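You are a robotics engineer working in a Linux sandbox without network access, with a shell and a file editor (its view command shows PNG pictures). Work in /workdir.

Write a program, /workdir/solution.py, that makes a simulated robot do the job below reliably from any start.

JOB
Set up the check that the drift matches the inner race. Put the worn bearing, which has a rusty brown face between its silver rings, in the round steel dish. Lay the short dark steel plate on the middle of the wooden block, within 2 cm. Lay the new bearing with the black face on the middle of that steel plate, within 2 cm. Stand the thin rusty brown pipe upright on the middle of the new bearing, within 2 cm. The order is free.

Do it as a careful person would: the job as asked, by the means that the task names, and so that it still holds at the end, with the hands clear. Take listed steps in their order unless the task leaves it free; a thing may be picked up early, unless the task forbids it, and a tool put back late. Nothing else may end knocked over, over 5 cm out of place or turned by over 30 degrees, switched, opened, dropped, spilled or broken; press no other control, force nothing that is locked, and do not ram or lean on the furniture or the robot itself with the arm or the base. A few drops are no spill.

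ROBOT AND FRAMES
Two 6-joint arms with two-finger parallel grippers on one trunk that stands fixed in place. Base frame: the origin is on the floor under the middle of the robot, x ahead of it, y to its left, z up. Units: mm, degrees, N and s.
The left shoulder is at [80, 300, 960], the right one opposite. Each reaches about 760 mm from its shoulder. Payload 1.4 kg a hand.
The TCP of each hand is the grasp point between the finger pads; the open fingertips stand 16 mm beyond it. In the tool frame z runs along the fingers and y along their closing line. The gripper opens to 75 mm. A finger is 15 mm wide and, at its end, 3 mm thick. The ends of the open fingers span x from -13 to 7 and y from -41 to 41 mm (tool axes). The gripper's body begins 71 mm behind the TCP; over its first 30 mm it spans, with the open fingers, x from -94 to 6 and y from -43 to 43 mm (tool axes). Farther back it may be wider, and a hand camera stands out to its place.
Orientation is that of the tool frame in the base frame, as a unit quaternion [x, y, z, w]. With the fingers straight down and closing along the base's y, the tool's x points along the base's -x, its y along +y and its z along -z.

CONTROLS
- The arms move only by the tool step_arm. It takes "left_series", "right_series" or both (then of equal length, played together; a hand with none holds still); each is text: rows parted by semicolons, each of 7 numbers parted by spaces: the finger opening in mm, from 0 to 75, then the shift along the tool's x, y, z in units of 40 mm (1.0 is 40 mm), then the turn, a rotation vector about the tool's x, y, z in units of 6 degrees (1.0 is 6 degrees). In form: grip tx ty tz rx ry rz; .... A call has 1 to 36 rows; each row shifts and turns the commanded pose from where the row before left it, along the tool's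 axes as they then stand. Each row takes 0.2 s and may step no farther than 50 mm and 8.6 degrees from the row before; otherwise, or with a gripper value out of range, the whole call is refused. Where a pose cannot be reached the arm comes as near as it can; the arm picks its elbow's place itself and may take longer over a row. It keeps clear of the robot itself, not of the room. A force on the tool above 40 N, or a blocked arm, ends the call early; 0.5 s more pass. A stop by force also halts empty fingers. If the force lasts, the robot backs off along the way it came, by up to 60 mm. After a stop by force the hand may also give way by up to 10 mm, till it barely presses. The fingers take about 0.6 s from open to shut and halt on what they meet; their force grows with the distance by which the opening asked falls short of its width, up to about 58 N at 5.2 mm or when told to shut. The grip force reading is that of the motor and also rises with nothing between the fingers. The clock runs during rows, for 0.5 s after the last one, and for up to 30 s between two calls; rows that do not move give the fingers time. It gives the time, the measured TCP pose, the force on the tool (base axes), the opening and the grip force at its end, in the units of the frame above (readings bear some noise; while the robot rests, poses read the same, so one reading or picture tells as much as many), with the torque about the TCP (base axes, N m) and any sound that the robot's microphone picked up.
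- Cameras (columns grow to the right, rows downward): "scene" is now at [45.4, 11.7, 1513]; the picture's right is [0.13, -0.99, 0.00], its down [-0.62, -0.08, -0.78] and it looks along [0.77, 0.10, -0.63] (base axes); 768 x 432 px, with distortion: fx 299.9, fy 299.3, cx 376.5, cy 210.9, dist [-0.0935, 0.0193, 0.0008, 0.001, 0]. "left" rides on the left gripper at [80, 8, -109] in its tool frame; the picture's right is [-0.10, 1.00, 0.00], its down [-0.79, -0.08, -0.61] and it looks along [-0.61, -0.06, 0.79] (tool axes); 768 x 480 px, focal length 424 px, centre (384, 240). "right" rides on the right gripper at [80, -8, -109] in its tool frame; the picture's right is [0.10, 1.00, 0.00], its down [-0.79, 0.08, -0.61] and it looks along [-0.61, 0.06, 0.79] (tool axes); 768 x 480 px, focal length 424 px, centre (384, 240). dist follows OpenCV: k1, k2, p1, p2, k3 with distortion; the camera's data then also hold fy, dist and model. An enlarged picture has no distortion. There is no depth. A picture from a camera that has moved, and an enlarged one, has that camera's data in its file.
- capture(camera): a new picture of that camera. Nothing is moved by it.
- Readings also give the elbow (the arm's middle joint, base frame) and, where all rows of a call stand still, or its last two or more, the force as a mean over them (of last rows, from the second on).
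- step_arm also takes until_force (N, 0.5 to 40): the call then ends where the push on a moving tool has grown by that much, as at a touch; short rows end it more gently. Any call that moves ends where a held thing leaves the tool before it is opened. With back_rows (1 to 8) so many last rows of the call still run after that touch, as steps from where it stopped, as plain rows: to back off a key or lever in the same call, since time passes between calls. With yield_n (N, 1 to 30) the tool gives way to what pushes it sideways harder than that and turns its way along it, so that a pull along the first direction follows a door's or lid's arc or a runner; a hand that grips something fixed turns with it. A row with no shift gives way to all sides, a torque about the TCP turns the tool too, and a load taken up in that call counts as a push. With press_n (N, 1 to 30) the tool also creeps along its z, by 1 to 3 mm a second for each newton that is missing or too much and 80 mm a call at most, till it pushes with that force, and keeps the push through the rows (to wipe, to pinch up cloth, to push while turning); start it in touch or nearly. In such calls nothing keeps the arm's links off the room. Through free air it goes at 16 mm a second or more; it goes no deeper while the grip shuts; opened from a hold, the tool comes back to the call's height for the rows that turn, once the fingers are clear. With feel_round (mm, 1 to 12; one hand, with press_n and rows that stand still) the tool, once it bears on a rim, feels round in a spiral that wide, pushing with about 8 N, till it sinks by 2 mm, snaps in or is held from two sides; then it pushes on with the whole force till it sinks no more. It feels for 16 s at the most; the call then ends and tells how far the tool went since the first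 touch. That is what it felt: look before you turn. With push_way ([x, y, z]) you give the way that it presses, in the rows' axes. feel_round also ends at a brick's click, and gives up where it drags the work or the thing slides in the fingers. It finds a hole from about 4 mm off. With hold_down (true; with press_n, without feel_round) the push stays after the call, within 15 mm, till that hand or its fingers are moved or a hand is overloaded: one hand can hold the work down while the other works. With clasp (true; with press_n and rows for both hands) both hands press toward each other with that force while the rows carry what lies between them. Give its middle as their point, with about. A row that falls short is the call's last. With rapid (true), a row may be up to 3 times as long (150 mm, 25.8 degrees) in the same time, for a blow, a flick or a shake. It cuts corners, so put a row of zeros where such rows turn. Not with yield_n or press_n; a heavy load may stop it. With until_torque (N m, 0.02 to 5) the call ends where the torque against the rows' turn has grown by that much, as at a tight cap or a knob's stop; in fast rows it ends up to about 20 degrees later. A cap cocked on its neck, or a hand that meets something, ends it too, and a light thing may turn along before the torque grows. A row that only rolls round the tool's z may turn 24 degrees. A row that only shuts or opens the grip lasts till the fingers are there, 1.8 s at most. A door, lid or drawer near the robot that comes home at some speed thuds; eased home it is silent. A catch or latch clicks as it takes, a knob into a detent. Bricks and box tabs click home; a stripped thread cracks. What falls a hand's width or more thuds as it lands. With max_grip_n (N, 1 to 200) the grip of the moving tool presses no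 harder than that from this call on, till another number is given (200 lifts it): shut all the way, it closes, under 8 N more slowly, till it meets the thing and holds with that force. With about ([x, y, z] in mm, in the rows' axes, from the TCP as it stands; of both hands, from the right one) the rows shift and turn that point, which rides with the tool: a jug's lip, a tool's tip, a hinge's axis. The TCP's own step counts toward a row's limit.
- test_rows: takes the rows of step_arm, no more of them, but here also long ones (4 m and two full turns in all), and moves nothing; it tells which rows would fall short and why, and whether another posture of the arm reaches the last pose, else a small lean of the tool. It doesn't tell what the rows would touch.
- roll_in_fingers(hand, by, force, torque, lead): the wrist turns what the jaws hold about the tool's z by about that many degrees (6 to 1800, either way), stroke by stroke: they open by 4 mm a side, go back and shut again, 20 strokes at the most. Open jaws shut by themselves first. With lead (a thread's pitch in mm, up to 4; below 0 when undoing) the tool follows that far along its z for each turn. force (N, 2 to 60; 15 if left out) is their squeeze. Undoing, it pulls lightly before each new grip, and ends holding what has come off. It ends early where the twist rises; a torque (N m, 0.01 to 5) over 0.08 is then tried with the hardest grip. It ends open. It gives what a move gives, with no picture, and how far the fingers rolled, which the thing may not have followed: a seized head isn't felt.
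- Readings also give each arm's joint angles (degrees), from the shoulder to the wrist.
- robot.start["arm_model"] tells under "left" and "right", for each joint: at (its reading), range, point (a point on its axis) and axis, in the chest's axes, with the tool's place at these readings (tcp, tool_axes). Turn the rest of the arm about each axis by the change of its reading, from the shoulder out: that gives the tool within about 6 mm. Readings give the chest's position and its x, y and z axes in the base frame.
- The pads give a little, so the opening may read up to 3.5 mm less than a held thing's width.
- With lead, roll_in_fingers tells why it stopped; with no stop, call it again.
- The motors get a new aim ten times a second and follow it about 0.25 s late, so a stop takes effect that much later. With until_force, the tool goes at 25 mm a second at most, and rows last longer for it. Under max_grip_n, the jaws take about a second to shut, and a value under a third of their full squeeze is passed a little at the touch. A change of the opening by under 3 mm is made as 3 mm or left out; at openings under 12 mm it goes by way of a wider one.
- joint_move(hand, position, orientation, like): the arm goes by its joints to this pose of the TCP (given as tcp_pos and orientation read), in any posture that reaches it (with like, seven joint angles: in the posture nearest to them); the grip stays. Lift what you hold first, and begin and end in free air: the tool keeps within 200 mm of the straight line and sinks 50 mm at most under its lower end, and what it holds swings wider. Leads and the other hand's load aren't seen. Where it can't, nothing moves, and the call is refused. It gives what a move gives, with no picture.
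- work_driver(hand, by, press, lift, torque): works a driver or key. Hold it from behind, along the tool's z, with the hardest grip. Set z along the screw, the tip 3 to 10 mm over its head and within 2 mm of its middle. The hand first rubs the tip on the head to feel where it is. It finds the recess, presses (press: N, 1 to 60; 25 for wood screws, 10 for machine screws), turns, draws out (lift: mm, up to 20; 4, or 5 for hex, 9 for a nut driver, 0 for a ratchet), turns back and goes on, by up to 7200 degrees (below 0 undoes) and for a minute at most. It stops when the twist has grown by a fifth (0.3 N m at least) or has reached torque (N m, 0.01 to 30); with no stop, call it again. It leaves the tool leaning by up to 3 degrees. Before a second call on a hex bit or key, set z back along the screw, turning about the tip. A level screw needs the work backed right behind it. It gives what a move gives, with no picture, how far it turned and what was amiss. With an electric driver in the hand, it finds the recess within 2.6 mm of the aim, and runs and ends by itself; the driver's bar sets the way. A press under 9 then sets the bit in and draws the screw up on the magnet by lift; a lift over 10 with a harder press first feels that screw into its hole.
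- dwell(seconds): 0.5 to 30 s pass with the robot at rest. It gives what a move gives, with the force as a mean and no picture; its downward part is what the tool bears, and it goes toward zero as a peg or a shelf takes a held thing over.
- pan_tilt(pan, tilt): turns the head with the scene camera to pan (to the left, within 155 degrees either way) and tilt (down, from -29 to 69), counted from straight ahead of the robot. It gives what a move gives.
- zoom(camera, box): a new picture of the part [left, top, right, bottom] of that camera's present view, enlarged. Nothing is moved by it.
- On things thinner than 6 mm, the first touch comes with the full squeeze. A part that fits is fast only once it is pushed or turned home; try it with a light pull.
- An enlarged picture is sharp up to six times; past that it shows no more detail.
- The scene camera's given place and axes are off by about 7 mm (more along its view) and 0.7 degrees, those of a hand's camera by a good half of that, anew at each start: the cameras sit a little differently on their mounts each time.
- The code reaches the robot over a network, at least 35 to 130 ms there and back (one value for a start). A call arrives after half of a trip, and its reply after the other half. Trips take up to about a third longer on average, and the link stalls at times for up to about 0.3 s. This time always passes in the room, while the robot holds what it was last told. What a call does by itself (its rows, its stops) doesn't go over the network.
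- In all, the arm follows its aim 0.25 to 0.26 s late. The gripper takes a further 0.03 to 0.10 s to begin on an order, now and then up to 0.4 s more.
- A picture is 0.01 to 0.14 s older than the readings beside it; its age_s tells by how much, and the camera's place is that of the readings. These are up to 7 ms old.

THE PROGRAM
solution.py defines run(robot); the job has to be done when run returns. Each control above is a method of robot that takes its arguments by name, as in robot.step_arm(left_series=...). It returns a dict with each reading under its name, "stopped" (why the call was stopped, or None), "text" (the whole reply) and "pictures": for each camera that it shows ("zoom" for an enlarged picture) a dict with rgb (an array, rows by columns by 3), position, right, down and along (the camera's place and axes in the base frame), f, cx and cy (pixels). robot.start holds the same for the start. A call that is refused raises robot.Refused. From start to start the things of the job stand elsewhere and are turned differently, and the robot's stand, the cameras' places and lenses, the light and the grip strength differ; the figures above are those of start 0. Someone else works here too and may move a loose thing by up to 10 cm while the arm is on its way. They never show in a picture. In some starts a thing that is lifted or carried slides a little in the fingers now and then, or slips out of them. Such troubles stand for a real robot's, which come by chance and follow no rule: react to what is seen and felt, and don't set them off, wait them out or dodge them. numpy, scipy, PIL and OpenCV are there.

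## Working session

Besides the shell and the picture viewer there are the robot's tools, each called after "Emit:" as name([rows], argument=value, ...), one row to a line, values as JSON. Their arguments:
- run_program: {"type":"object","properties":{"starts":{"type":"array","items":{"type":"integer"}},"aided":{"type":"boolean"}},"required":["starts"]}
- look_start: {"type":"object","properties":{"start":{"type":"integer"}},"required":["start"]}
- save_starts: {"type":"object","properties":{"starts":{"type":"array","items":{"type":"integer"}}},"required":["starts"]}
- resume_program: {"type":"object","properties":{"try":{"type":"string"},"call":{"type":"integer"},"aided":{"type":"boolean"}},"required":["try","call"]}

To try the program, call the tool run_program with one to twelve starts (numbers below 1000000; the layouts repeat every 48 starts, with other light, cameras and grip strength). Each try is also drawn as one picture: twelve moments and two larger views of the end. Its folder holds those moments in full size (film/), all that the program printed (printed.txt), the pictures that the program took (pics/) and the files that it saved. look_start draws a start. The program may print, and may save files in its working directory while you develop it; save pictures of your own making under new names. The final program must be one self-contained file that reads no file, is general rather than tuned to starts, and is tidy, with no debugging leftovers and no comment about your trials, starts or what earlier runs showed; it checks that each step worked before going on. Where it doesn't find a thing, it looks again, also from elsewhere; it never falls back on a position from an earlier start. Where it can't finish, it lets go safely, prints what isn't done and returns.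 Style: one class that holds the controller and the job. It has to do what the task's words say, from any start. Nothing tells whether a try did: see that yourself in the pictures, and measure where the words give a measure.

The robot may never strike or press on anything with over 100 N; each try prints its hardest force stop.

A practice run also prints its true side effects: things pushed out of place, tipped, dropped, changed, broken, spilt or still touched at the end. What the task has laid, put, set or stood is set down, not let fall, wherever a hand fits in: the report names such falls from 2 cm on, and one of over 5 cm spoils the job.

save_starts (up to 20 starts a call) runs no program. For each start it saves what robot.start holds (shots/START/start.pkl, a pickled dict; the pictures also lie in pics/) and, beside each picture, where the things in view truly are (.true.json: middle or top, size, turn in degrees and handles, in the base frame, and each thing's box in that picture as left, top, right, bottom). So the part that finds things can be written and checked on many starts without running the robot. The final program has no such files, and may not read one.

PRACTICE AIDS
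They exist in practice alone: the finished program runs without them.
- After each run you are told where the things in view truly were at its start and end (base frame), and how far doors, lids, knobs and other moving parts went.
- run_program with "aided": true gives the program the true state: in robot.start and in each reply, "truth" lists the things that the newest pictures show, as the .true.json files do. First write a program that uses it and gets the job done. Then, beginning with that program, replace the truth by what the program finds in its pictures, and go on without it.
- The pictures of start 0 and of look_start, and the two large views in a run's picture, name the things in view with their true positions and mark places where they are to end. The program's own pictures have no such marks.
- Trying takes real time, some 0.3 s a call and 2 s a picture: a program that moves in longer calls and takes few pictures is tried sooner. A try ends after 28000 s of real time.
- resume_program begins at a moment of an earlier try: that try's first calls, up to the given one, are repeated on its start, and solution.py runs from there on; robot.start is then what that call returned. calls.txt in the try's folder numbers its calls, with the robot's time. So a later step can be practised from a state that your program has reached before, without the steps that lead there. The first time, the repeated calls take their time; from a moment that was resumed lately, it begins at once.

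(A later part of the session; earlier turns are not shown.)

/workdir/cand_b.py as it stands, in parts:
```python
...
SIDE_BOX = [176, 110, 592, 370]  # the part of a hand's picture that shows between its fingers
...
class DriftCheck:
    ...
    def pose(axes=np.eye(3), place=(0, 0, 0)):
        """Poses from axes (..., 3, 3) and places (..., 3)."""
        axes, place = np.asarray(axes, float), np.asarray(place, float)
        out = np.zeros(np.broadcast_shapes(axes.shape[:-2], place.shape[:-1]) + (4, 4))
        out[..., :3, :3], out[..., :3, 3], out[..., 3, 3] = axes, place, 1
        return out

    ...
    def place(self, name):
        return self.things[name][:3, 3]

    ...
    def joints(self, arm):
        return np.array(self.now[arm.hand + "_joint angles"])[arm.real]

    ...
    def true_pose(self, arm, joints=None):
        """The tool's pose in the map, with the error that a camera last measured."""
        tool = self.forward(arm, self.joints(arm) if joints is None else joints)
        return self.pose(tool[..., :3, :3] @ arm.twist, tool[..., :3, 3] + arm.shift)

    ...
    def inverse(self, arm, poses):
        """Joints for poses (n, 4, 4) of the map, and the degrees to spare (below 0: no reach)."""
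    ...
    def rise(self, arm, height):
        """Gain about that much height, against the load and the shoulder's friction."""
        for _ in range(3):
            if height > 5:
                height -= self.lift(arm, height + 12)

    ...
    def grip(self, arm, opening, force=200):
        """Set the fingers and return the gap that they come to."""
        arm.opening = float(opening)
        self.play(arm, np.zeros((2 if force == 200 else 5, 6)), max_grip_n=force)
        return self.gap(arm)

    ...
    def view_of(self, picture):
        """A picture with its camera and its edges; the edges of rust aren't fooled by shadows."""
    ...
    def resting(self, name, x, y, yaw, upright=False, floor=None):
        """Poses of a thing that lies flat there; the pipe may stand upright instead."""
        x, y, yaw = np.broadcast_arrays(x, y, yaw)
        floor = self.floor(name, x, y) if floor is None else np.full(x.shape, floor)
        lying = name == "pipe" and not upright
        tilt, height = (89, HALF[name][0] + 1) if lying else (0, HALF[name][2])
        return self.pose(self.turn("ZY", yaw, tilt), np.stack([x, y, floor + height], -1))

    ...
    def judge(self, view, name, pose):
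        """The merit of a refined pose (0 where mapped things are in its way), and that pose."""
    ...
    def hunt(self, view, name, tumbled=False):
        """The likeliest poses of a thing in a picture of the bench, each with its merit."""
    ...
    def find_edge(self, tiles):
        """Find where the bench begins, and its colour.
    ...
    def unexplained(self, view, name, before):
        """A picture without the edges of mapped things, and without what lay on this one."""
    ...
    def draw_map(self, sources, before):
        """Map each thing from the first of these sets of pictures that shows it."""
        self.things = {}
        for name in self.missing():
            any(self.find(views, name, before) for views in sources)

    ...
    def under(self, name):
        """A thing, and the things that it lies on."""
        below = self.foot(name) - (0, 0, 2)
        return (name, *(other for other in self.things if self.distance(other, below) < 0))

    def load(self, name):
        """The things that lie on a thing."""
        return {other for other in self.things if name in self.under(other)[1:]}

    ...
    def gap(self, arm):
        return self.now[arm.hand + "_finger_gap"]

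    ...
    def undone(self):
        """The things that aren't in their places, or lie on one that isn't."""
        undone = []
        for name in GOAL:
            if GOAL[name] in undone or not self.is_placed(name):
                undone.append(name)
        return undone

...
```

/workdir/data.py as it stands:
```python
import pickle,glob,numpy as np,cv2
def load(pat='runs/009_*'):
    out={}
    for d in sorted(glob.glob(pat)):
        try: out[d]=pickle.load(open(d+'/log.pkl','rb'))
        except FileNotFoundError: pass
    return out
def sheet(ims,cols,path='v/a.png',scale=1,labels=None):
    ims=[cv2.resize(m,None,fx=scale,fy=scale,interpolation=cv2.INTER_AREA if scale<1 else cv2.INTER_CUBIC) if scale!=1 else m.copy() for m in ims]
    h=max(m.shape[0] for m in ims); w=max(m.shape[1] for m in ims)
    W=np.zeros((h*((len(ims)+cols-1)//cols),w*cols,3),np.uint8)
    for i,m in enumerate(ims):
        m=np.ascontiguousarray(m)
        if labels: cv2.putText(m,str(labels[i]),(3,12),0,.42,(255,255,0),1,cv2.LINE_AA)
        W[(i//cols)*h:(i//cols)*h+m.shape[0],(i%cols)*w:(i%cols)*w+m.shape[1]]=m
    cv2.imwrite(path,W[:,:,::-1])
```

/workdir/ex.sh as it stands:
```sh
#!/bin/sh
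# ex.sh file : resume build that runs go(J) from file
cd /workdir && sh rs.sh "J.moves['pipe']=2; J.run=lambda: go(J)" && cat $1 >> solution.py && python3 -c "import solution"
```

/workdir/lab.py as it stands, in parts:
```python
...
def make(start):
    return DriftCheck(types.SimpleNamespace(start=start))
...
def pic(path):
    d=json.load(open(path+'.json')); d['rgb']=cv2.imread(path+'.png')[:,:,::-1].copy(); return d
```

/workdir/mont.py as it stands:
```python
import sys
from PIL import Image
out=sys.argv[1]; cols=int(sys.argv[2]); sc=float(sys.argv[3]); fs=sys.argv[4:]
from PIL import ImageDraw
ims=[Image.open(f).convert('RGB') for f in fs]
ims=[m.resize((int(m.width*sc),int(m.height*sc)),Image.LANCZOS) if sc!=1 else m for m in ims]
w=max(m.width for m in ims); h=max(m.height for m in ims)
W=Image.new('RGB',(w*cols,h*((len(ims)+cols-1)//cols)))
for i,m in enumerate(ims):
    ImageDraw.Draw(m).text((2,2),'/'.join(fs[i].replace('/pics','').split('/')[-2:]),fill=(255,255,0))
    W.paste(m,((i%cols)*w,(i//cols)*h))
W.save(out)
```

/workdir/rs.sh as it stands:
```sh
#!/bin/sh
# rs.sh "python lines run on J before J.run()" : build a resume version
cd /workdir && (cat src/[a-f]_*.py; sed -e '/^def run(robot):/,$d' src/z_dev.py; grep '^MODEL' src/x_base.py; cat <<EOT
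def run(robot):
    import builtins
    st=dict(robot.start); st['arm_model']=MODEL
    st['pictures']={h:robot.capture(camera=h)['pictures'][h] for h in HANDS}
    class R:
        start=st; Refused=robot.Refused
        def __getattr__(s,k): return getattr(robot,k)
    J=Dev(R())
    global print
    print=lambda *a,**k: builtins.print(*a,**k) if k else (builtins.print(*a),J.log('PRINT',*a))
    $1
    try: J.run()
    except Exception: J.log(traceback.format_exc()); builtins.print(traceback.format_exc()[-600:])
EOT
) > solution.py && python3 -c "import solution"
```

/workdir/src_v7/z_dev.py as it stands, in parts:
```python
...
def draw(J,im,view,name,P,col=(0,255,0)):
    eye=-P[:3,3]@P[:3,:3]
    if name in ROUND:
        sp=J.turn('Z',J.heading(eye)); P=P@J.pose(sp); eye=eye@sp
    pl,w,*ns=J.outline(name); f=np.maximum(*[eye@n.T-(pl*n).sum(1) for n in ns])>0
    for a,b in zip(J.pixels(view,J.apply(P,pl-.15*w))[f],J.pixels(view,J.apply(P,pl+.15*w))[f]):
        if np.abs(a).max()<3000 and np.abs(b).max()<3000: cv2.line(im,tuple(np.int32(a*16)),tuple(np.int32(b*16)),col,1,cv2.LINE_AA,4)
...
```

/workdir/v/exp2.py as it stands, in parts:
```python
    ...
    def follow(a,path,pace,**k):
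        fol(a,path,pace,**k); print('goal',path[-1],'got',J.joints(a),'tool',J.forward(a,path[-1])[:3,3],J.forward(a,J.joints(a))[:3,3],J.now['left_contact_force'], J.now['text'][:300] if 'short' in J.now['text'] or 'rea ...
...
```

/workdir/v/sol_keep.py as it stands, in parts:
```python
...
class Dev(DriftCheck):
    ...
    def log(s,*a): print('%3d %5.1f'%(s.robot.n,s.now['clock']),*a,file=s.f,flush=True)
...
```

```bash
cd /workdir; ls runs/048_start242/pics | grep png | tr '\n' ' '; cat runs/048_start242/calls.txt | cut -c1-150 | awk '{printf "%s %s %s; ", $1,$2,$4}'
```

```text
000_left.png 000_right.png 000_scene.png 007_scene.png 008_zoom.png 009_zoom.png 010_zoom.png 011_zoom.png 012_zoom.png 014_zoom.png 017_left.png 022_right.png 027_left.png 032_left.png 045_left.png 048_left.png 062_zoom.png 063_zoom.png 064_zoom.png 065_zoom.png 068_right.png 071_right.png 086_right.png 089_right.png 094_right.png 106_zoom.png 107_zoom.png 108_zoom.png 110_zoom.png 112_right.png 117_right.png 127_right.png 129_right.png 133_right.png 143_zoom.png 144_zoom.png 145_zoom.png 147_zoom.png 149_right.png 154_right.png 166_right.png 176_zoom.png 177_zoom.png 178_zoom.png 179_zoom.png 183_right.png 186_right.png 201_right.png 203_right.png 208_left.png 209_right.png 210_zoom.png 213_right.png 214_zoom.png 219_right.png 220_zoom.png 229_zoom.png 230_zoom.png 231_zoom.png 232_zoom.png 234_left.png 239_zoom.png 240_zoom.png 241_zoom.png 242_zoom.png 245_right.png 248_zoom.png 249_zoom.png 250_zoom.png 251_zoom.png 254_right.png 257_zoom.png 258_zoom.png 259_zoom.png 260_zoom.png 263_right.png 266_zoom.png 267_zoom.png 268_zoom.png 269_zoom.png 271_right.png 275_zoom.png 276_zoom.png 277_zoom.png 278_zoom.png 280_right.png 284_zoom.png 285_zoom.png 286_zoom.png 287_zoom.png 289_right.png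 292_zoom.png 293_zoom.png 294_zoom.png 296_zoom.png 1 2.2 step_arm; 2 4.4 step_arm; 3 7.4 step_arm; 4 10.6 step_arm; 5 11.7 pan_tilt; 6 11.8 capture; 7 11.8 zoom; 8 11.9 zoom; 9 12.2 zoom; 10 12.3 zoom; 11 16.8 zoom; 12 16.9 zoom; 13 23.4 step_arm; 14 23.4 capture; 15 32.0 step_arm; 16 37.6 step_arm; 17 37.6 capture; 18 45.4 step_arm; 19 55.7 step_arm; 20 55.7 capture; 21 60.4 step_arm; 22 61.4 step_arm; 23 62.3 step_arm; 24 62.4 capture; 25 64.3 step_arm; 26 65.0 step_arm; 27 66.6 step_arm; 28 67.6 step_arm; 29 68.5 step_arm; 30 69.5 step_arm; 31 70.5 step_arm; 32 72.1 step_arm; 33 74.1 step_arm; 34 76.0 step_arm; 35 76.0 capture; 36 79.9 step_arm; 37 80.0 capture; 38 83.2 step_arm; 39 84.2 step_arm; 40 85.4 step_arm; 41 86.2 step_arm; 42 88.0 step_arm; 43 89.5 step_arm; 44 90.7 step_arm; 45 92.8 step_arm; 46 94.4 step_arm; 47 98.5 step_arm; 48 98.6 zoom; 49 98.7 zoom; 50 103.1 zoom; 51 103.2 zoom; 52 114.6 step_arm; 53 114.7 capture; 54 118.5 step_arm; 55 119.6 step_arm; 56 119.7 capture; 57 121.3 step_arm; 58 122.1 step_arm; 59 122.8 step_arm; 60 124.6 step_arm; 61 125.7 step_arm; 62 126.7 step_arm; 63 127.7 step_arm; 64 128.6 step_arm; 65 129.6 step_arm; 66 130.7 step_arm; 67 132.7 step_arm; 68 134.5 step_arm; 69 134.6 capture; 70 140.8 step_arm; 71 140.8 capture; 72 144.7 step_arm; 73 146.1 step_arm; 74 146.8 step_arm; 75 147.6 step_arm; 76 147.7 capture; 77 149.2 step_arm; 78 150.2 step_arm; 79 151.7 step_arm; 80 153.1 step_arm; 81 154.1 step_arm; 82 155.0 step_arm; 83 156.2 step_arm; 84 158.3 step_arm; 85 164.9 step_arm; 86 165.0 zoom; 87 165.1 zoom; 88 169.3 zoom; 89 169.4 zoom; 90 177.2 step_arm; 91 177.3 capture; 92 181.7 step_arm; 93 182.9 step_arm; 94 183.7 step_arm; 95 183.8 capture; 96 185.5 step_arm; 97 186.3 step_arm; 98 187.8 step_arm; 99 188.8 step_arm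; 100 189.9 step_arm; 101 191.6 step_arm; 102 193.6 step_arm; 103 195.2 step_arm; 104 195.2 capture; 105 198.0 step_arm; 106 198.1 capture; 107 202.1 step_arm; 108 203.3 step_arm; 109 203.4 capture; 110 205.1 step_arm; 111 206.1 step_arm; 112 207.8 step_arm; 113 208.8 step_arm; 114 210.0 step_arm; 115 212.2 step_arm; 116 213.6 step_arm; 117 219.9 step_arm; 118 220.0 zoom; 119 220.1 zoom; 120 226.2 zoom; 121 226.4 zoom; 122 233.0 step_arm; 123 233.1 capture; 124 237.5 step_arm; 125 238.6 step_arm; 126 239.3 step_arm; 127 239.4 capture; 128 241.1 step_arm; 129 241.9 step_arm; 130 243.5 step_arm; 131 244.5 step_arm; 132 245.3 step_arm; 133 246.6 step_arm; 134 248.0 step_arm; 135 249.2 step_arm; 136 251.2 step_arm; 137 253.0 step_arm; 138 253.1 capture; 139 257.9 step_arm; 140 259.9 step_arm; 141 262.0 step_arm; 142 263.2 step_arm; 143 264.4 step_arm; 144 266.5 step_arm; 145 267.9 step_arm; 146 272.1 step_arm; 147 272.1 zoom; 148 272.2 zoom; 149 277.5 zoom; 150 277.7 zoom; 151 286.5 step_arm; 152 288.0 step_arm; 153 288.1 capture; 154 292.6 step_arm; 155 293.8 step_arm; 156 293.9 capture; 157 295.9 step_arm; 158 297.5 step_arm; 159 298.4 step_arm; 160 299.2 step_arm; 161 299.9 step_arm; 162 300.7 step_arm; 163 301.5 step_arm; 164 302.8 step_arm; 165 304.2 step_arm; 166 305.4 step_arm; 167 307.1 step_arm; 168 308.9 step_arm; 169 310.4 step_arm; 170 310.5 capture; 171 317.4 step_arm; 172 317.4 capture; 173 321.6 step_arm; 174 323.2 step_arm; 175 329.0 step_arm; 176 329.1 capture; 177 330.9 capture; 178 331.4 zoom; 179 333.2 step_arm; 180 334.0 step_arm; 181 334.1 capture; 182 334.6 zoom; 183 336.4 step_arm; 184 338.4 step_arm; 185 339.5 step_arm; 186 339.6 capture; 187 340.1 zoom; 188 342.5 step_arm; 189 344.3 step_arm; 190 345.4 step_arm; 191 348.6 step_arm; 192 350.8 step_arm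; 193 356.3 step_arm; 194 362.3 step_arm; 195 362.4 zoom; 196 362.4 zoom; 197 367.8 zoom; 198 367.9 zoom; 199 376.6 step_arm; 200 376.6 capture; 201 381.2 step_arm; 202 382.6 step_arm; 203 389.7 step_arm; 204 389.8 zoom; 205 389.9 zoom; 206 395.5 zoom; 207 395.7 zoom; 208 404.4 step_arm; 209 404.5 capture; 210 408.7 step_arm; 211 414.9 step_arm; 212 414.9 zoom; 213 415.1 zoom; 214 420.3 zoom; 215 420.5 zoom; 216 456.5 step_arm; 217 456.5 capture; 218 461.0 step_arm; 219 467.0 step_arm; 220 467.0 zoom; 221 467.1 zoom; 222 472.4 zoom; 223 472.6 zoom; 224 481.1 step_arm; 225 481.2 capture; 226 485.4 step_arm; 227 491.6 step_arm; 228 491.6 zoom; 229 491.7 zoom; 230 496.7 zoom; 231 496.9 zoom; 232 505.6 step_arm; 233 505.6 capture; 234 510.1 step_arm; 235 516.2 step_arm; 236 516.3 zoom; 237 516.4 zoom; 238 521.6 zoom; 239 521.7 zoom; 240 530.6 step_arm; 241 530.6 capture; 242 535.2 step_arm; 243 541.4 step_arm; 244 541.4 zoom; 245 541.5 zoom; 246 546.8 zoom; 247 547.0 zoom; 248 555.7 step_arm; 249 555.8 capture; 250 560.2 step_arm; 251 566.5 step_arm; 252 566.5 zoom; 253 566.6 zoom; 254 572.1 zoom; 255 572.3 zoom; 
```

View /workdir/runs/048_start242/film.png

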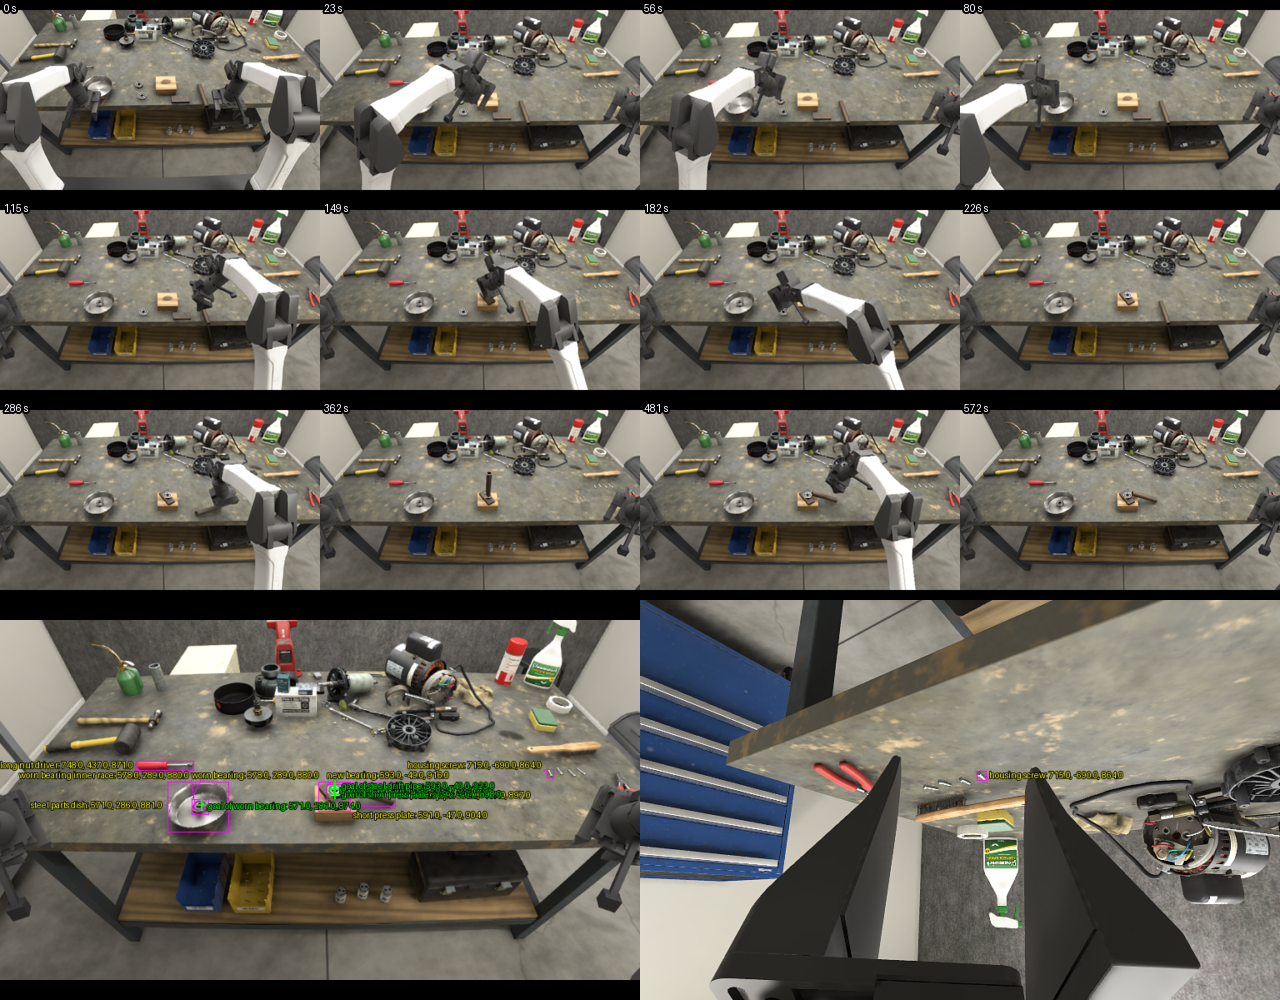

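```bash
cd /workdir; p=runs/048_start242/pics; python3 mont.py v/m1.png 2 0.9 $p/229_zoom.png $p/230_zoom.png $p/231_zoom.png $p/232_zoom.png $p/234_left.png $p/239_zoom.png; p=runs/048_start238/pics; python3 mont.py v/m2.png 2 0.9 $p/317_left.png $p/318_right.png $p/323_right.png $p/324_zoom.png $p/329_right.png $p/330_zoom.png
```

```text
(no output)
```

View /workdir/v/m1.png

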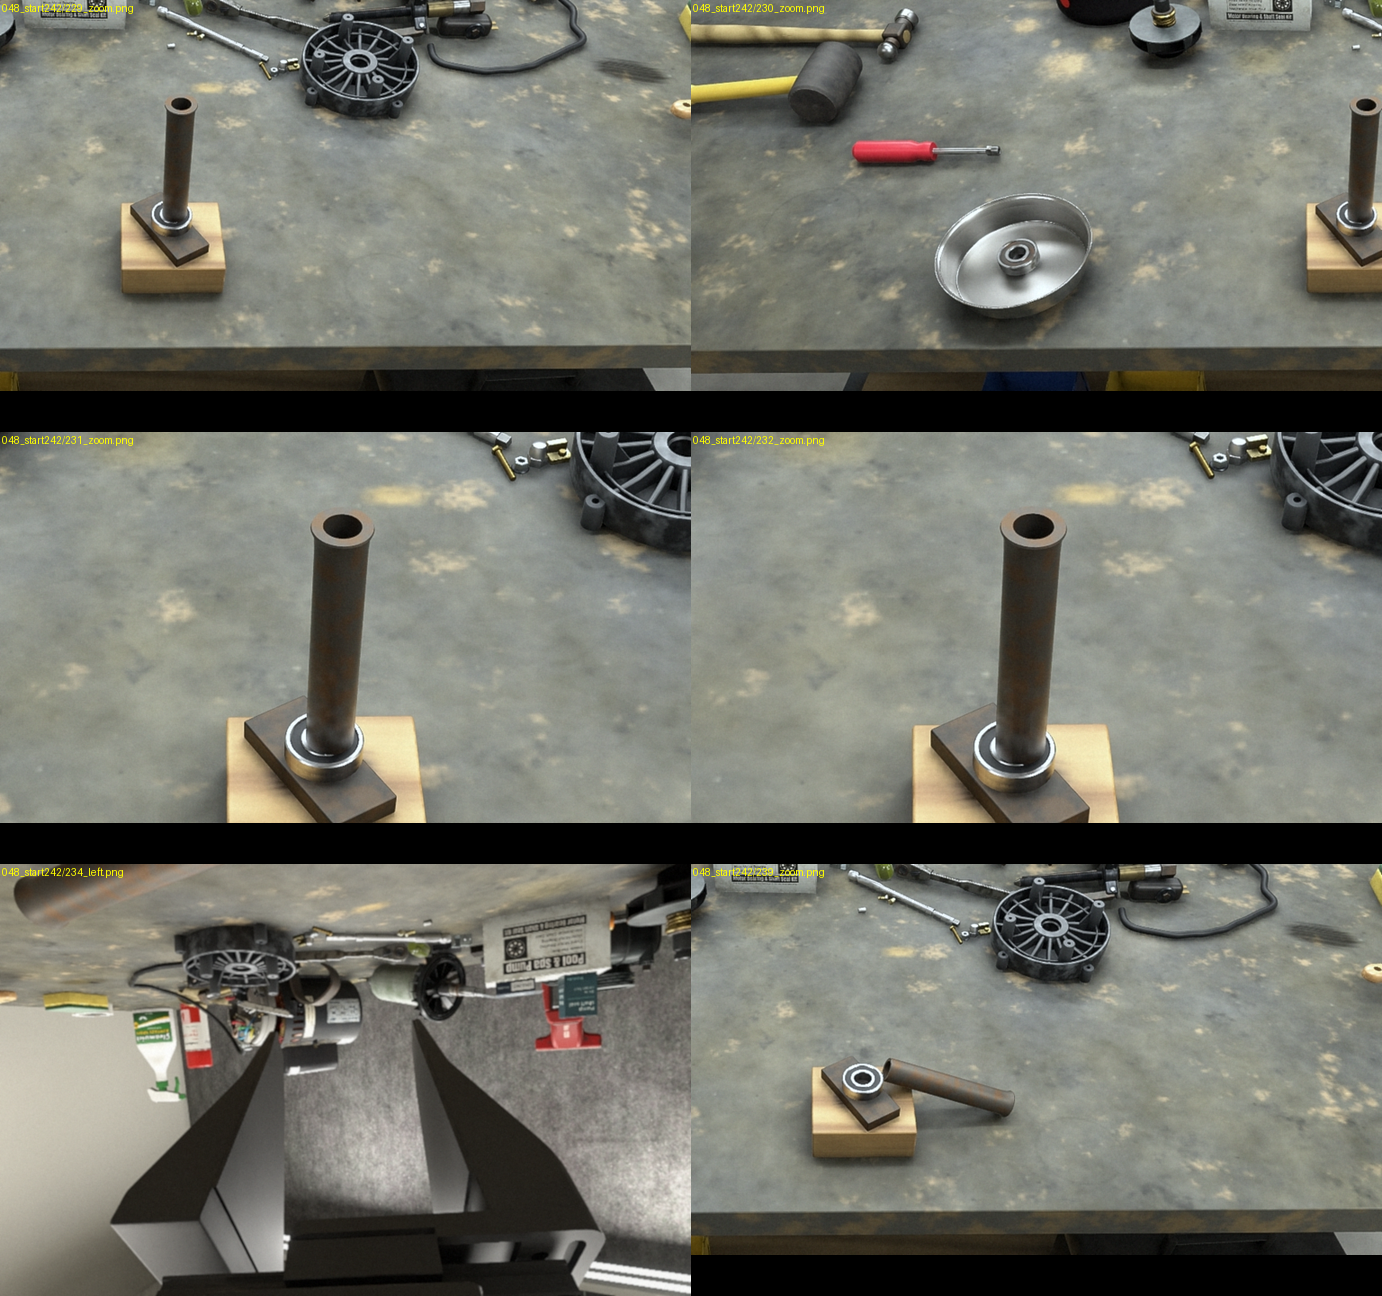

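View /workdir/v/m2.png

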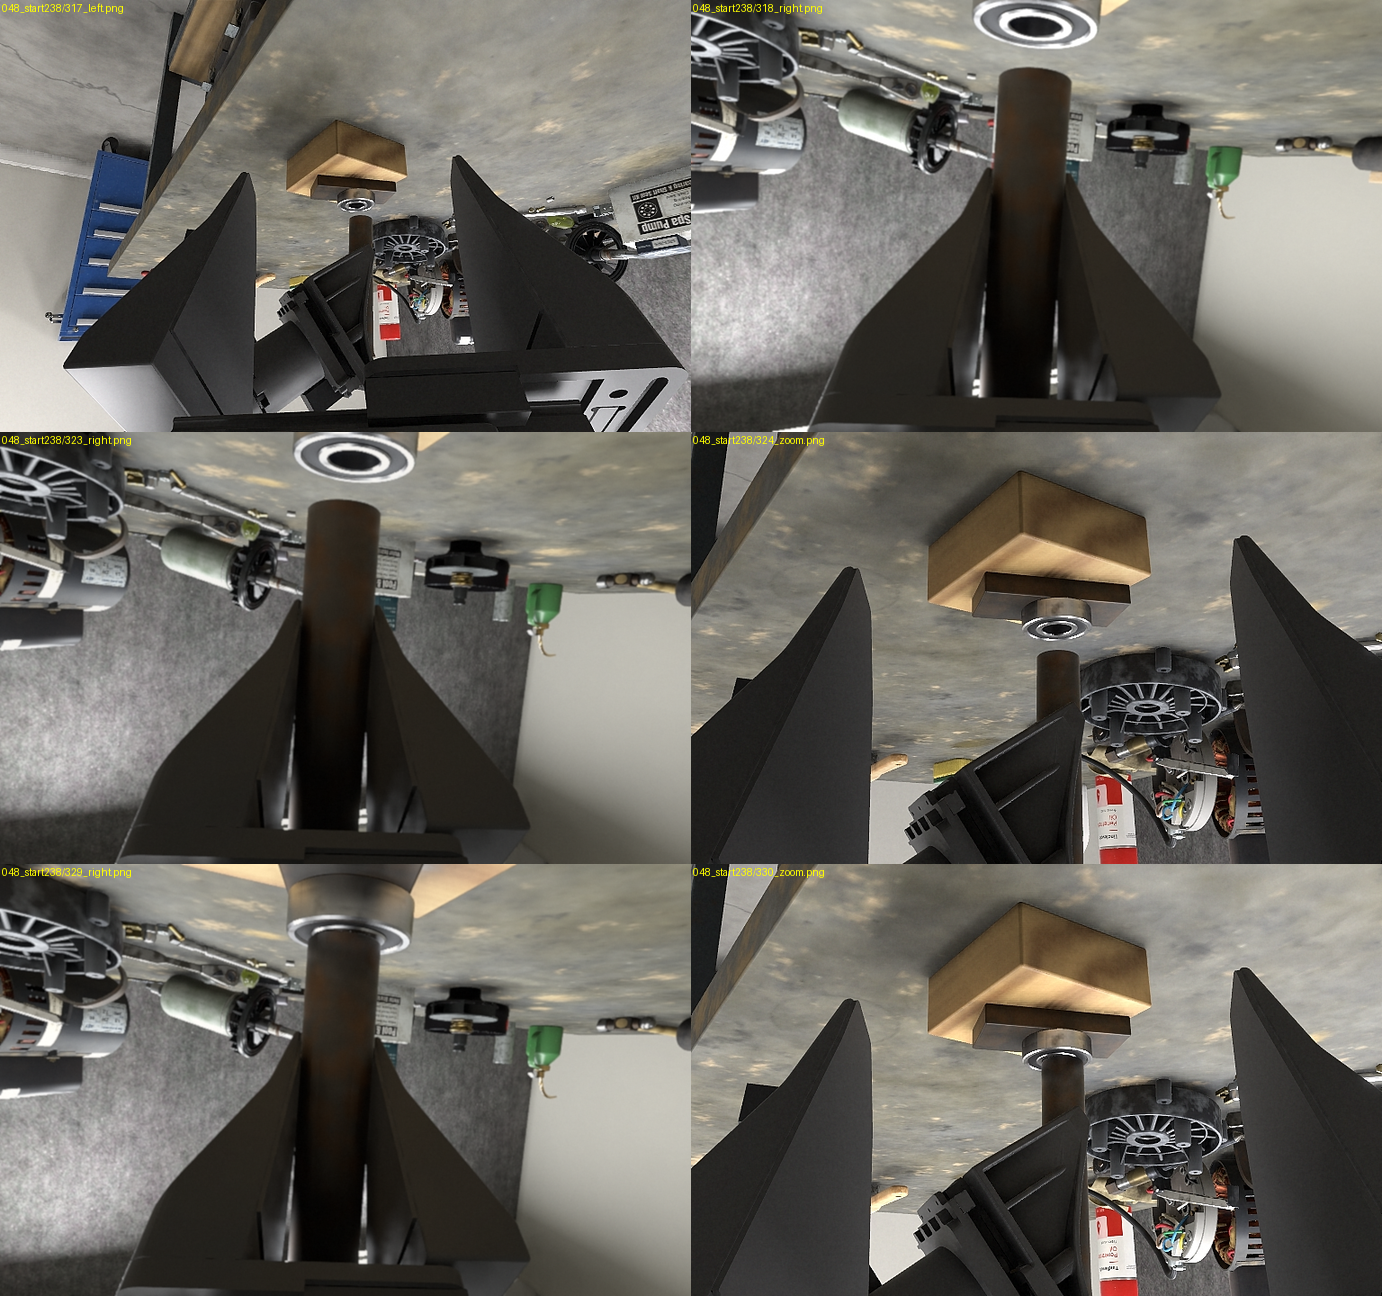

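```bash
cd /workdir; ls *.py | tr '\n' ' '; cat t15.py | head -60; cat chk.py; cat lab.py | head -80; ls v | head -80
```

```text
an1.py an2.py an3.py an4.py cand_b.py chk.py data.py dev.py dr.py ed.py feas.py final_a.py fing.py fing2.py fing3.py kin.py lab.py loc.py loc2.py mont.py sd.py sd2.py sd3.py sd4.py sd5.py sd6.py solution.py sv.py sz.py t1.py t10.py t11.py t12.py t13.py t14.py t15.py t2.py t3.py t4.py t5.py t6.py t7.py t8.py t9.py tab.py from lab import *
st=pickle.load(open('shots/17/start.pkl','rb'))
J=make(st); J.edge=486; J.things={}
arm=J.arms[1]
print(arm.range)
# max radius by lean, swing, roll with lowest tip on the bench
for swing in (0,20,40,60):
  print('swing',swing)
  for lean in (10,20,30,40,50,60,70):
    row=[]
    for roll in (0,30,60,90,120,-30,-60,-90,-120):
        r=np.arange(400,800,5.)
        ax=J.tool_axes(swing,lean,roll)
        pl=np.stack([80+r,-300+0*r,BENCH+0*r],-1)
        tips=TIPS@ax.T; low=tips[tips[:,2].argmin()]
        tools=J.pose(ax,pl-low)
        q,c=J.rate(arm,tools,0,(),1.5)
        ok=np.isfinite(c)
        row.append(int(r[ok].max()) if ok.any() else 0)
    print('  lean',lean,row)
import sys,glob,re,numpy as np
for d in sorted(glob.glob('runs/%s_start*'%sys.argv[1])):
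    L=open(d+'/log.txt').read().split('\n'); M={}; loc={}
    for l in L:
        if ' survey ' in l:
            for n,m in re.findall(r'(\w+) (-?\d\.\d\d) ',l): M[n]=min(M.get(n,9),float(m))
        for n,m in re.findall(r'located (\w+) (-?\d\.\d\d)',l): loc.setdefault(n,[]).append(float(m))
    st=[re.sub(r'\s+',' ',re.sub(r'q \[.*?\]','',l.split('stands')[1])) for l in L if 'stands' in l]
    print(d[-3:],'minmerit',' '.join('%s %.2f'%x for x in M.items()),'| loc',' '.join('%s %.2f'%(n[:2],min(v)) for n,v in loc.items()),'| side',sum('SIDE' in l for l in L),'moves',sum('MOVE' in l for l in L),L[-2].split('real')[-1])
    for s in st[-3:]: print('      ',s)
import numpy as np,cv2,pickle,glob,types,time
from data import *
np.set_printoptions(precision=1,suppress=True,linewidth=170)
import os
SRC=''.join(open(f).read() for f in sorted(glob.glob('/workdir/src/[a-f]_*.py')))
exec(compile(SRC,'sol','exec'))
def make(start):
    return DriftCheck(types.SimpleNamespace(start=start))
def draw(J,im,view,name,cam_pose,col=(0,255,0),k=1):
    P=cam_pose.copy(); eye=-P[:3,3]@P[:3,:3]
    if name in ROUND:
        sp=J.turn('Z',J.heading(eye)); P=P@J.pose(sp); eye=eye@sp
    pl,w,*ns=J.outline(name); f=np.maximum(*[eye@n.T-(pl*n).sum(1) for n in ns])>0
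    for a,b in zip(J.pixels(view,J.apply(P,pl-.2*w))[f],J.pixels(view,J.apply(P,pl+.2*w))[f]):
        if np.abs(a).max()<5000: cv2.line(im,tuple(np.int32(((a+.5)*k-.5)*16)),tuple(np.int32(((b+.5)*k-.5)*16)),col,1,cv2.LINE_AA,4)
def toolpose(st,h): return DriftCheck.pose(Rotation.from_quat(st[h+'_orientation']).as_matrix(),st[h+'_tcp_pos'])
import json
TN={'worn bearing':'worn','new bearing':'new','short press plate':'plate','hardwood block':'block','steel drift pipe':'pipe','steel parts dish':'dish'}
def layout(s):
    out={}
    for f in sorted(glob.glob(f'/workdir/shots/{s}/pics/*.true.json')):
        t=json.load(open(f)); t=t if isinstance(t,list) else t.get('things',t)
        for a in t:
            if a['name'] in TN and 'centre' in a: out[TN[a['name']]]=DriftCheck.pose(DriftCheck.turn('ZX',a['yaw'],a['tilt']),a['centre'])
    return out
def pic(path):
    d=json.load(open(path+'.json')); d['rgb']=cv2.imread(path+'.png')[:,:,::-1].copy(); return d
a.jpg
a.png
a.txt
b.png
b.txt
exp1.py
exp2.py
f1.txt
f2.txt
m.png
m1.png
m2.png
s.png
s0.txt
s1.txt
sol_keep.py
```

```bash
cd /workdir; cat > t16.py <<'EOT'
from lab import *
st=pickle.load(open('shots/17/start.pkl','rb'))
J=make(st); p='runs/048_start242/pics/'
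def V(n,mid):
    v=J.view_of(pic(p+n+'_zoom')); v.middle=mid; v.sharper=True; return v
J.find_edge([V('008',-200),V('009',240)]); print(J.edge,J.bench_colour)
def VV(n,mid):
    v=V(n,mid); v.bench=J.bench_colour; return v
cl={}
def sv(mid,half):
    print('   closer',mid,half); return VV(cl['n'],mid[1])
J.scene_view=sv
cl['n']='178'
J.things={}
J.draw_map([[VV('176',-200),VV('177',240)]],{})
print({n:J.place(n).round(1) for n in J.things})
before0=dict(J.things)
for seed in range(4):
    J.random=np.random.default_rng(seed); J.things=dict(before0); J.moves['pipe']=2
    J.things['pipe']=J.resting('pipe',*(J.place('new')[:2]+(0,-2)),0,True)
    before=dict(J.things); cl['n']='231'
    J.draw_map([[VV('229',-200),VV('230',240)]],before)
    print({n:J.place(n).round(1) for n in J.things},J.things['pipe'][:3,2],J.undone(),J.under('pipe'),J.under('new'))
EOT
python3 t16.py; cat runs/048_start242/pics/231_zoom.json; cat runs/048_start242/pics/232_zoom.json;  cat runs/048_start242/pics/234_left.json
```

```text
466.0 [142.4 145.2 135.8]
   closer [ 524.4 -247.7  873. ] [54.1 86.6 36. ]
   closer [ 528.1 -258.   873. ] [54.2 86.5 36. ]
{'block': array([573.8, -50.7, 879. ]), 'dish': array([552.6, 280.5, 881. ]), 'plate': array([576.4, -46.9, 904. ]), 'new': array([577.9, -49.6, 916. ]), 'worn': array([559. , 283.8, 880. ]), 'pipe': array([ 524.2, -248.4,  873. ])}
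   closer [577.6 -51.2 989.5] [35. 35. 90.]
   closer [606.8 -53.7 965.5] [35. 35. 90.]
{'block': array([574.2, -50.7, 879. ]), 'dish': array([552.7, 280.4, 881. ]), 'plate': array([576.7, -47.1, 904. ]), 'new': array([577.9, -49.3, 916. ]), 'worn': array([559. , 283.7, 880. ]), 'pipe': array([606.5, -54.2, 965.5])} [0. 0. 1.] ['pipe'] ('pipe', 'block') ('new', 'plate')
   closer [577.6 -51.2 989.5] [35. 35. 90.]
   closer [606.7 -53.7 965.5] [35. 35. 90.]
{'block': array([574.2, -50.7, 879. ]), 'dish': array([552.7, 280.4, 881. ]), 'plate': array([576.6, -47.2, 904. ]), 'new': array([578. , -49.4, 916. ]), 'worn': array([558.9, 283.8, 880. ]), 'pipe': array([606.5, -54.2, 965.5])} [0. 0. 1.] ['pipe'] ('pipe', 'block') ('new', 'plate')
   closer [577.6 -51.2 989.5] [35. 35. 90.]
   closer [606.8 -53.8 965.5] [35. 35. 90.]
{'block': array([574.2, -50.7, 879. ]), 'dish': array([552.6, 280.4, 881. ]), 'plate': array([576.7, -47.1, 904. ]), 'new': array([577.8, -49.3, 916. ]), 'worn': array([558.8, 283.7, 880. ]), 'pipe': array([606.5, -54.2, 965.5])} [0. 0. 1.] ['pipe'] ('pipe', 'block') ('new', 'plate')
   closer [577.6 -51.2 989.5] [35. 35. 90.]
   closer [606.7 -53.7 965.5] [35. 35. 90.]
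{'block': array([574.2, -50.7, 879. ]), 'dish': array([552.7, 280.4, 881. ]), 'plate': array([576.7, -47.1, 904. ]), 'new': array([577.9, -49.4, 916. ]), 'worn': array([559. , 283.9, 880. ]), 'pipe': array([606.5, -54.2, 965.5])} [0. 0. 1.] ['pipe'] ('pipe', 'block') ('new', 'plate')
{"position": [38.3, 0.1, 1498.8], "right": [0.0016, -1.0, 0.0], "down": [-0.7427, -0.0012, -0.6696], "along": [0.6696, 0.0011, -0.7427], "f": 1763.8, "cx": 247.3, "cy": 372.1, "age_s": 0.019}{"position": [38.3, 0.1, 1498.8], "right": [0.0016, -1.0, 0.0], "down": [-0.7427, -0.0012, -0.6696], "along": [0.6696, 0.0011, -0.7427], "f": 1839.4, "cx": 241.5, "cy": 383.4, "age_s": 0.025}{"position": [467.3, 33.6, 997.4], "right": [0.407, 0.9099, 0.0803], "down": [-0.0744, -0.0547, 0.9957], "along": [0.9104, -0.4112, 0.0454], "f": 424.2, "cx": 384.0, "cy": 240.0, "age_s": 0.045}
```

```bash
cd /workdir; cat >> t16.py <<'EOT'
lc=J.look_closer
def lc2(view,pose):
    r=lc(view,pose); print('   ->',round(r[0],3),r[1][:3,3]); return r
J.look_closer=lc2
J.things=dict(before); J.draw_map([[VV('229',-200),VV('230',240)]],before)
v=VV('231',0); im=v.rgb.astype(np.uint8).copy()
draw(J,im,v,'pipe',np.linalg.inv(v.pose)@J.things['pipe'])
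P=J.things.pop('pipe')
m,p=J.judge(v,'pipe',before['pipe']); print(m,p[:3,3])
im2=v.rgb.astype(np.uint8).copy()
draw(J,im2,v,'pipe',np.linalg.inv(v.pose)@p)
for n in J.things: draw(J,im2,v,n,np.linalg.inv(v.pose)@J.things[n],(255,0,0))
cv2.imwrite('v/a.png',cv2.resize(np.hstack([im[:,200:550],im2[:,200:550]])[:,:,::-1],None,fx=2,fy=2))
# the leaning pipe
cl['n']='241'; J.things=dict(before); J.moves['pipe']=3
J.draw_map([[VV('239',-200),VV('240',240)]],before); print(J.things['pipe'])
EOT
sed -i 's/range(4)/range(1)/' t16.py; python3 t16.py
```

```text
466.0 [142.4 145.2 135.8]
   closer [ 524.4 -247.7  873. ] [54.1 86.6 36. ]
   closer [ 528.1 -258.   873. ] [54.2 86.5 36. ]
{'block': array([573.8, -50.7, 879. ]), 'dish': array([552.6, 280.5, 881. ]), 'plate': array([576.4, -46.9, 904. ]), 'new': array([577.9, -49.6, 916. ]), 'worn': array([559. , 283.8, 880. ]), 'pipe': array([ 524.2, -248.4,  873. ])}
   closer [577.6 -51.2 989.5] [35. 35. 90.]
   closer [606.8 -53.7 965.5] [35. 35. 90.]
{'block': array([574.2, -50.7, 879. ]), 'dish': array([552.7, 280.4, 881. ]), 'plate': array([576.7, -47.1, 904. ]), 'new': array([577.9, -49.3, 916. ]), 'worn': array([559. , 283.7, 880. ]), 'pipe': array([606.5, -54.2, 965.5])} [0. 0. 1.] ['pipe'] ('pipe', 'block') ('new', 'plate')
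   closer [577.6 -51.2 989.5] [35. 35. 90.]
   -> 0.571 [576.7 -51.4 989.5]
   closer [606.7 -53.7 965.5] [35. 35. 90.]
   -> 0.605 [606.5 -54.2 965.5]
0.5710061680987845 [576.8 -51.4 989.5]Traceback (most recent call last):
  File "/workdir/t16.py", line 39, in <module>
    J.draw_map([[VV('239',-200),VV('240',240)]],before); print(J.things['pipe'])
                 ~~^^^^^^^^^^^^
  File "/workdir/t16.py", line 8, in VV
    v=V(n,mid); v.bench=J.bench_colour; return v
  File "/workdir/t16.py", line 5, in V
    v=J.view_of(pic(p+n+'_zoom')); v.middle=mid; v.sharper=True; return v
                    ~^~
numpy._core._exceptions._UFuncNoLoopError: ufunc 'add' did not contain a loop with signature matching types (dtype('float64'), dtype('<U3')) -> None
```

View /workdir/v/a.png

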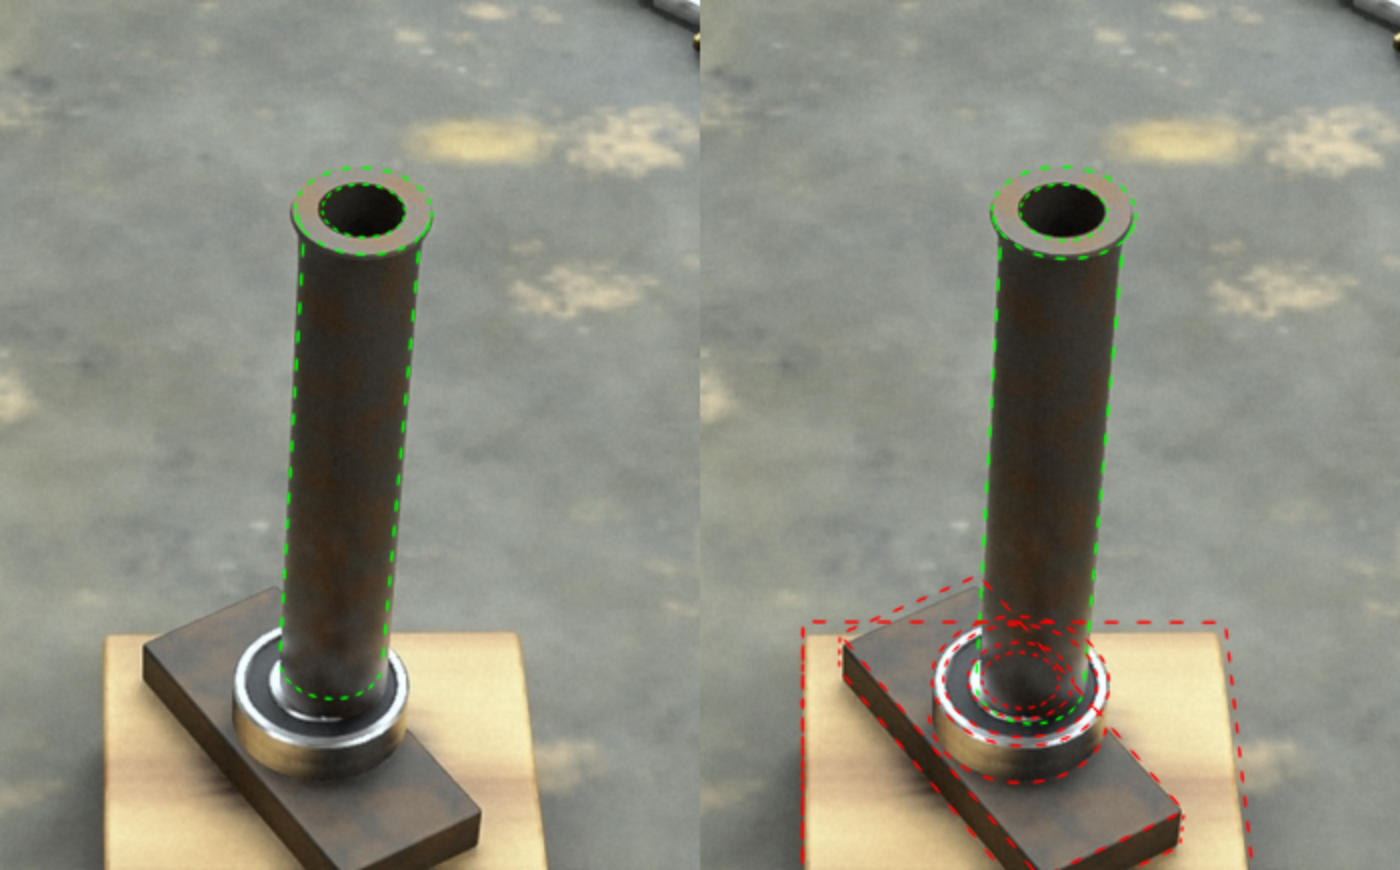

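```bash
cd /workdir; sed -i 's/^m,p=J.judge(v,.pipe.,before\[.pipe.\]); print(m,p\[:3,3\])/m,pp=J.judge(v,"pipe",before["pipe"])/; s/np.linalg.inv(v.pose)@p)/np.linalg.inv(v.pose)@pp)/' t16.py; cat >> t16.py <<'EOT'
v=J.unexplained(VV('239',-200),'pipe',before); J.things.pop('pipe'); v=J.unexplained(VV('239',-200),'pipe',before)
for m,q in J.hunt(v,'pipe',True): print(m,q[:3,3],q[:3,2]*57)
EOT
python3 t16.py | tail -16; cat v/exp2.py | head -40
cat > v/exp3.py <<'EOT'

def go(J):
    L,R=J.arms
    def T(tag):
        r=J.robot.zoom(camera='left',box=SIDE_BOX)
        J.log(tag,J.robot.truth.get('pipe'),J.robot.truth.get('new'),'gap',J.gap(R),'tcp',J.now['right_tcp_pos'],'q',J.joints(R),'F',J.now['right_contact_force'])
    R.opening=0.0
    T('start')
    J.grip(R,0,force=2); T('soft')
    J.grip(R,J.gap(R)+4,force=2); T('+4')
    J.grip(R,75); T('open')
    back = J.pose(place=np.outer(np.linspace(0, -70, 8), (0, 0, 1)))
    J.follow(R, J.inverse(R, J.true_pose(R) @ back)[0], 7); T('back')
    J.rise(R,35); T('rise')
EOT
sh ex.sh v/exp3.py
```

```text
   -> 0.571 [576.7 -51.4 989.5]
   closer [606.7 -53.7 965.5] [35. 35. 90.]
   -> 0.605 [606.5 -54.2 965.5]
   closer [ 611.4 -142.   873. ] [54.8 86.3 36. ]
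   -> 0.584 [ 610.8 -141.2  873. ]
   closer [ 615.5 -131.   873. ] [54.1 86.6 36. ]
   -> 0.583 [ 610.8 -141.2  873. ]
[[   0.    -0.9    0.4  610.8]
 [   0.     0.4    0.9 -141.2]
 [  -1.     0.     0.   873. ]
 [   0.     0.     0.     1. ]]
0 [ 598.9 -136.6  887.2] [ 9.  54.7 13.1]
0.561277656986315 [ 580.1 -129.7  908.8] [20.6 53.1  1. ]
0.48438940037624784 [ 588.7 -121.3  903.5] [-8.6 48.9 28. ]
0 [ 615.7 -107.9  882.5] [13.6 54.6  9. ]
0.4667052362255878 [ 558.5 -121.7  933.3] [-21.  -53.   -0.6]
def go(J):
    J.survey(); arm=J.arms[0]
    J.look_at(arm,J.place('block'),90,130); J.park(arm)
    J.arms[1].mount_errors=[np.zeros(3)]
    fol=J.follow
    def follow(a,path,pace,**k):
        fol(a,path,pace,**k); print('goal',path[-1],'got',J.joints(a),'tool',J.forward(a,path[-1])[:3,3],J.forward(a,J.joints(a))[:3,3],J.now['left_contact_force'], J.now['text'][:300] if 'short' in J.now['text'] or 'reach' in J.now['text'] else '')
    J.follow=follow
    J.survey=lambda:None
    try: J.move_one(['worn'])
    except RuntimeError as e: print(e)
```

Emit:
resume_program(try="048_start238", call=290, aided=true)

```text
start 238: the program ran to its end; ended at 618 s after 13 calls; force stops 0; side effects: none; picture: runs/049_start238/film.png
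truly, at the start (base frame, mm): worn bearing middle [691.0, 4.0, 866.0], turned -52.0 degrees; dish top [644.0, 252.0, 874.0], turned -39.0 degrees; short press plate middle [547.0, -134.0, 866.0], turned -90.0 degrees; hardwood block top [670.0, -123.0, 898.0], turned -90.0 degrees; new bearing middle [606.0, 13.0, 866.0], turned 131.0 degrees; steel drift pipe middle [574.0, -226.0, 872.0], turned -85.0 degrees; steel parts dish middle [644.0, 252.0, 881.0], turned -39.0 degrees; hardwood block middle [670.0, -123.0, 879.0], turned -90.0 degrees; new bearing inner race middle [606.0, 13.0, 866.0], turned to 0.0 degrees (shut 0.0, open 360.0); worn bearing inner race middle [691.0, 4.0, 866.0], turned to 0.0 degrees (shut 0.0, open 360.0); long nut driver middle [798.0, 437.0, 871.0], turned -90.0 degrees
truly, at the end (base frame, mm): worn bearing middle [647.0, 254.0, 880.0], turned -32.0 degrees; dish top [644.0, 252.0, 874.0], turned -39.0 degrees; short press plate middle [678.0, -120.0, 904.0], turned -160.0 degrees; hardwood block top [670.0, -123.0, 898.0], turned -90.0 degrees; new bearing middle [678.0, -118.0, 916.0], turned 119.0 degrees; steel drift pipe middle [817.0, 39.0, 873.0], turned 66.0 degrees; new bearing inner race middle [678.0, -118.0, 916.0], turned to -0.1 degrees (shut 0.0, open 360.0); hardwood block middle [670.0, -123.0, 879.0], turned -90.0 degrees; worn bearing inner race middle [647.0, 254.0, 880.0], turned to -5.3 degrees (shut 0.0, open 360.0); steel parts dish middle [644.0, 252.0, 881.0], turned -39.0 degrees; pump seal plate middle [928.0, -295.0, 894.0], turned -105.0 degrees; chrome cap nut middle [957.0, -208.0, 868.0], turned -80.0 degrees; earth lug middle [962.0, -223.0, 866.0], turned -75.0 degrees; small spacer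 middle [1010.0, -68.0, 863.0], turned -76.0 degrees; yellow zinc screw middle [1030.0, -109.0, 864.0], turned -30.0 degrees
truly, parts that move: new bearing inner race turns from 0 (shut) to 360 (open) degrees: 0 at the start, -0.8 to 0 on the way, -0.1 at the end; worn bearing inner race turns from 0 (shut) to 360 (open) degrees: 0 at the start, -5.4 to 0 on the way, -5.3 at the end; front puller jaw turns from -6 (shut) to 28 (open) degrees: -0.3 at the start, -0.3 to -0.3 on the way, -0.3 at the end; bearing box lid turns from 0 (shut) to 150 (open) degrees: -0 at the start, -0 to -0 on the way, -0 at the end
```

```bash
cd /workdir; cat runs/049_start238/log.txt; ls runs/049_start238/pics | grep png | tr '\n' ' '; python3 mont.py v/m1.png 2 0.9 $(ls runs/049_start238/pics/*zoom.png)
```

```text
  1 607.3 start (1, array([ 682., -118.,  990.]), 48.0, 2) (1, array([ 680., -118.,  916.]), 119.0, 0) gap 23.6 tcp [682.1, -119.0, 958.9] q [16.3 51.3 50.3 24.  90.3 -0.7] F [-1.9, -0.7, -0.5]
  3 609.2 soft (3, array([ 682., -118.,  990.]), 48.0, 2) (3, array([ 680., -118.,  916.]), 119.0, 0) gap 24.0 tcp [682.1, -119.1, 958.9] q [16.3 51.3 50.4 23.9 90.3 -0.7] F [2.2, 0.5, 1.3]
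  5 610.9 +4 (5, array([ 690., -118.,  990.]), 47.0, 5) (5, array([ 680., -118.,  916.]), 119.0, 0) gap 28.0 tcp [682.2, -118.9, 959.1] q [16.3 51.3 50.3 23.9 90.3 -0.7] F [0.4, 0.5, 0.4]
  7 612.3 open (7, array([762., -87., 897.]), -142.0, 106) (7, array([ 678., -118.,  916.]), 119.0, 0) gap 75.0 tcp [684.4, -118.0, 961.9] q [16.4 51.5 49.8 23.6 90.4 -0.7] F [-3.2, -1.2, -0.9]
  9 615.6 back (9, array([817.,  39., 873.]), 66.0, 89) (9, array([ 678., -118.,  916.]), 119.0, 0) gap 75.0 tcp [631.3, -134.1, 995.4] q [16.3 35.4 69.3 20.9 90.3 -0.7] F [5.7, 1.5, 0.9]
 11 617.8 rise (11, array([817.,  39., 873.]), 66.0, 89) (11, array([ 678., -118.,  916.]), 119.0, 0) gap 75.0 tcp [626.8, -135.6, 1039.2] q [16.3 30.8 69.7 20.6 90.3 -0.7] F [5.4, 1.6, 1.1]
331_zoom.png 332_left.png 333_right.png 334_zoom.png 336_zoom.png 338_zoom.png 340_zoom.png 343_zoom.png 345_zoom.png 
```

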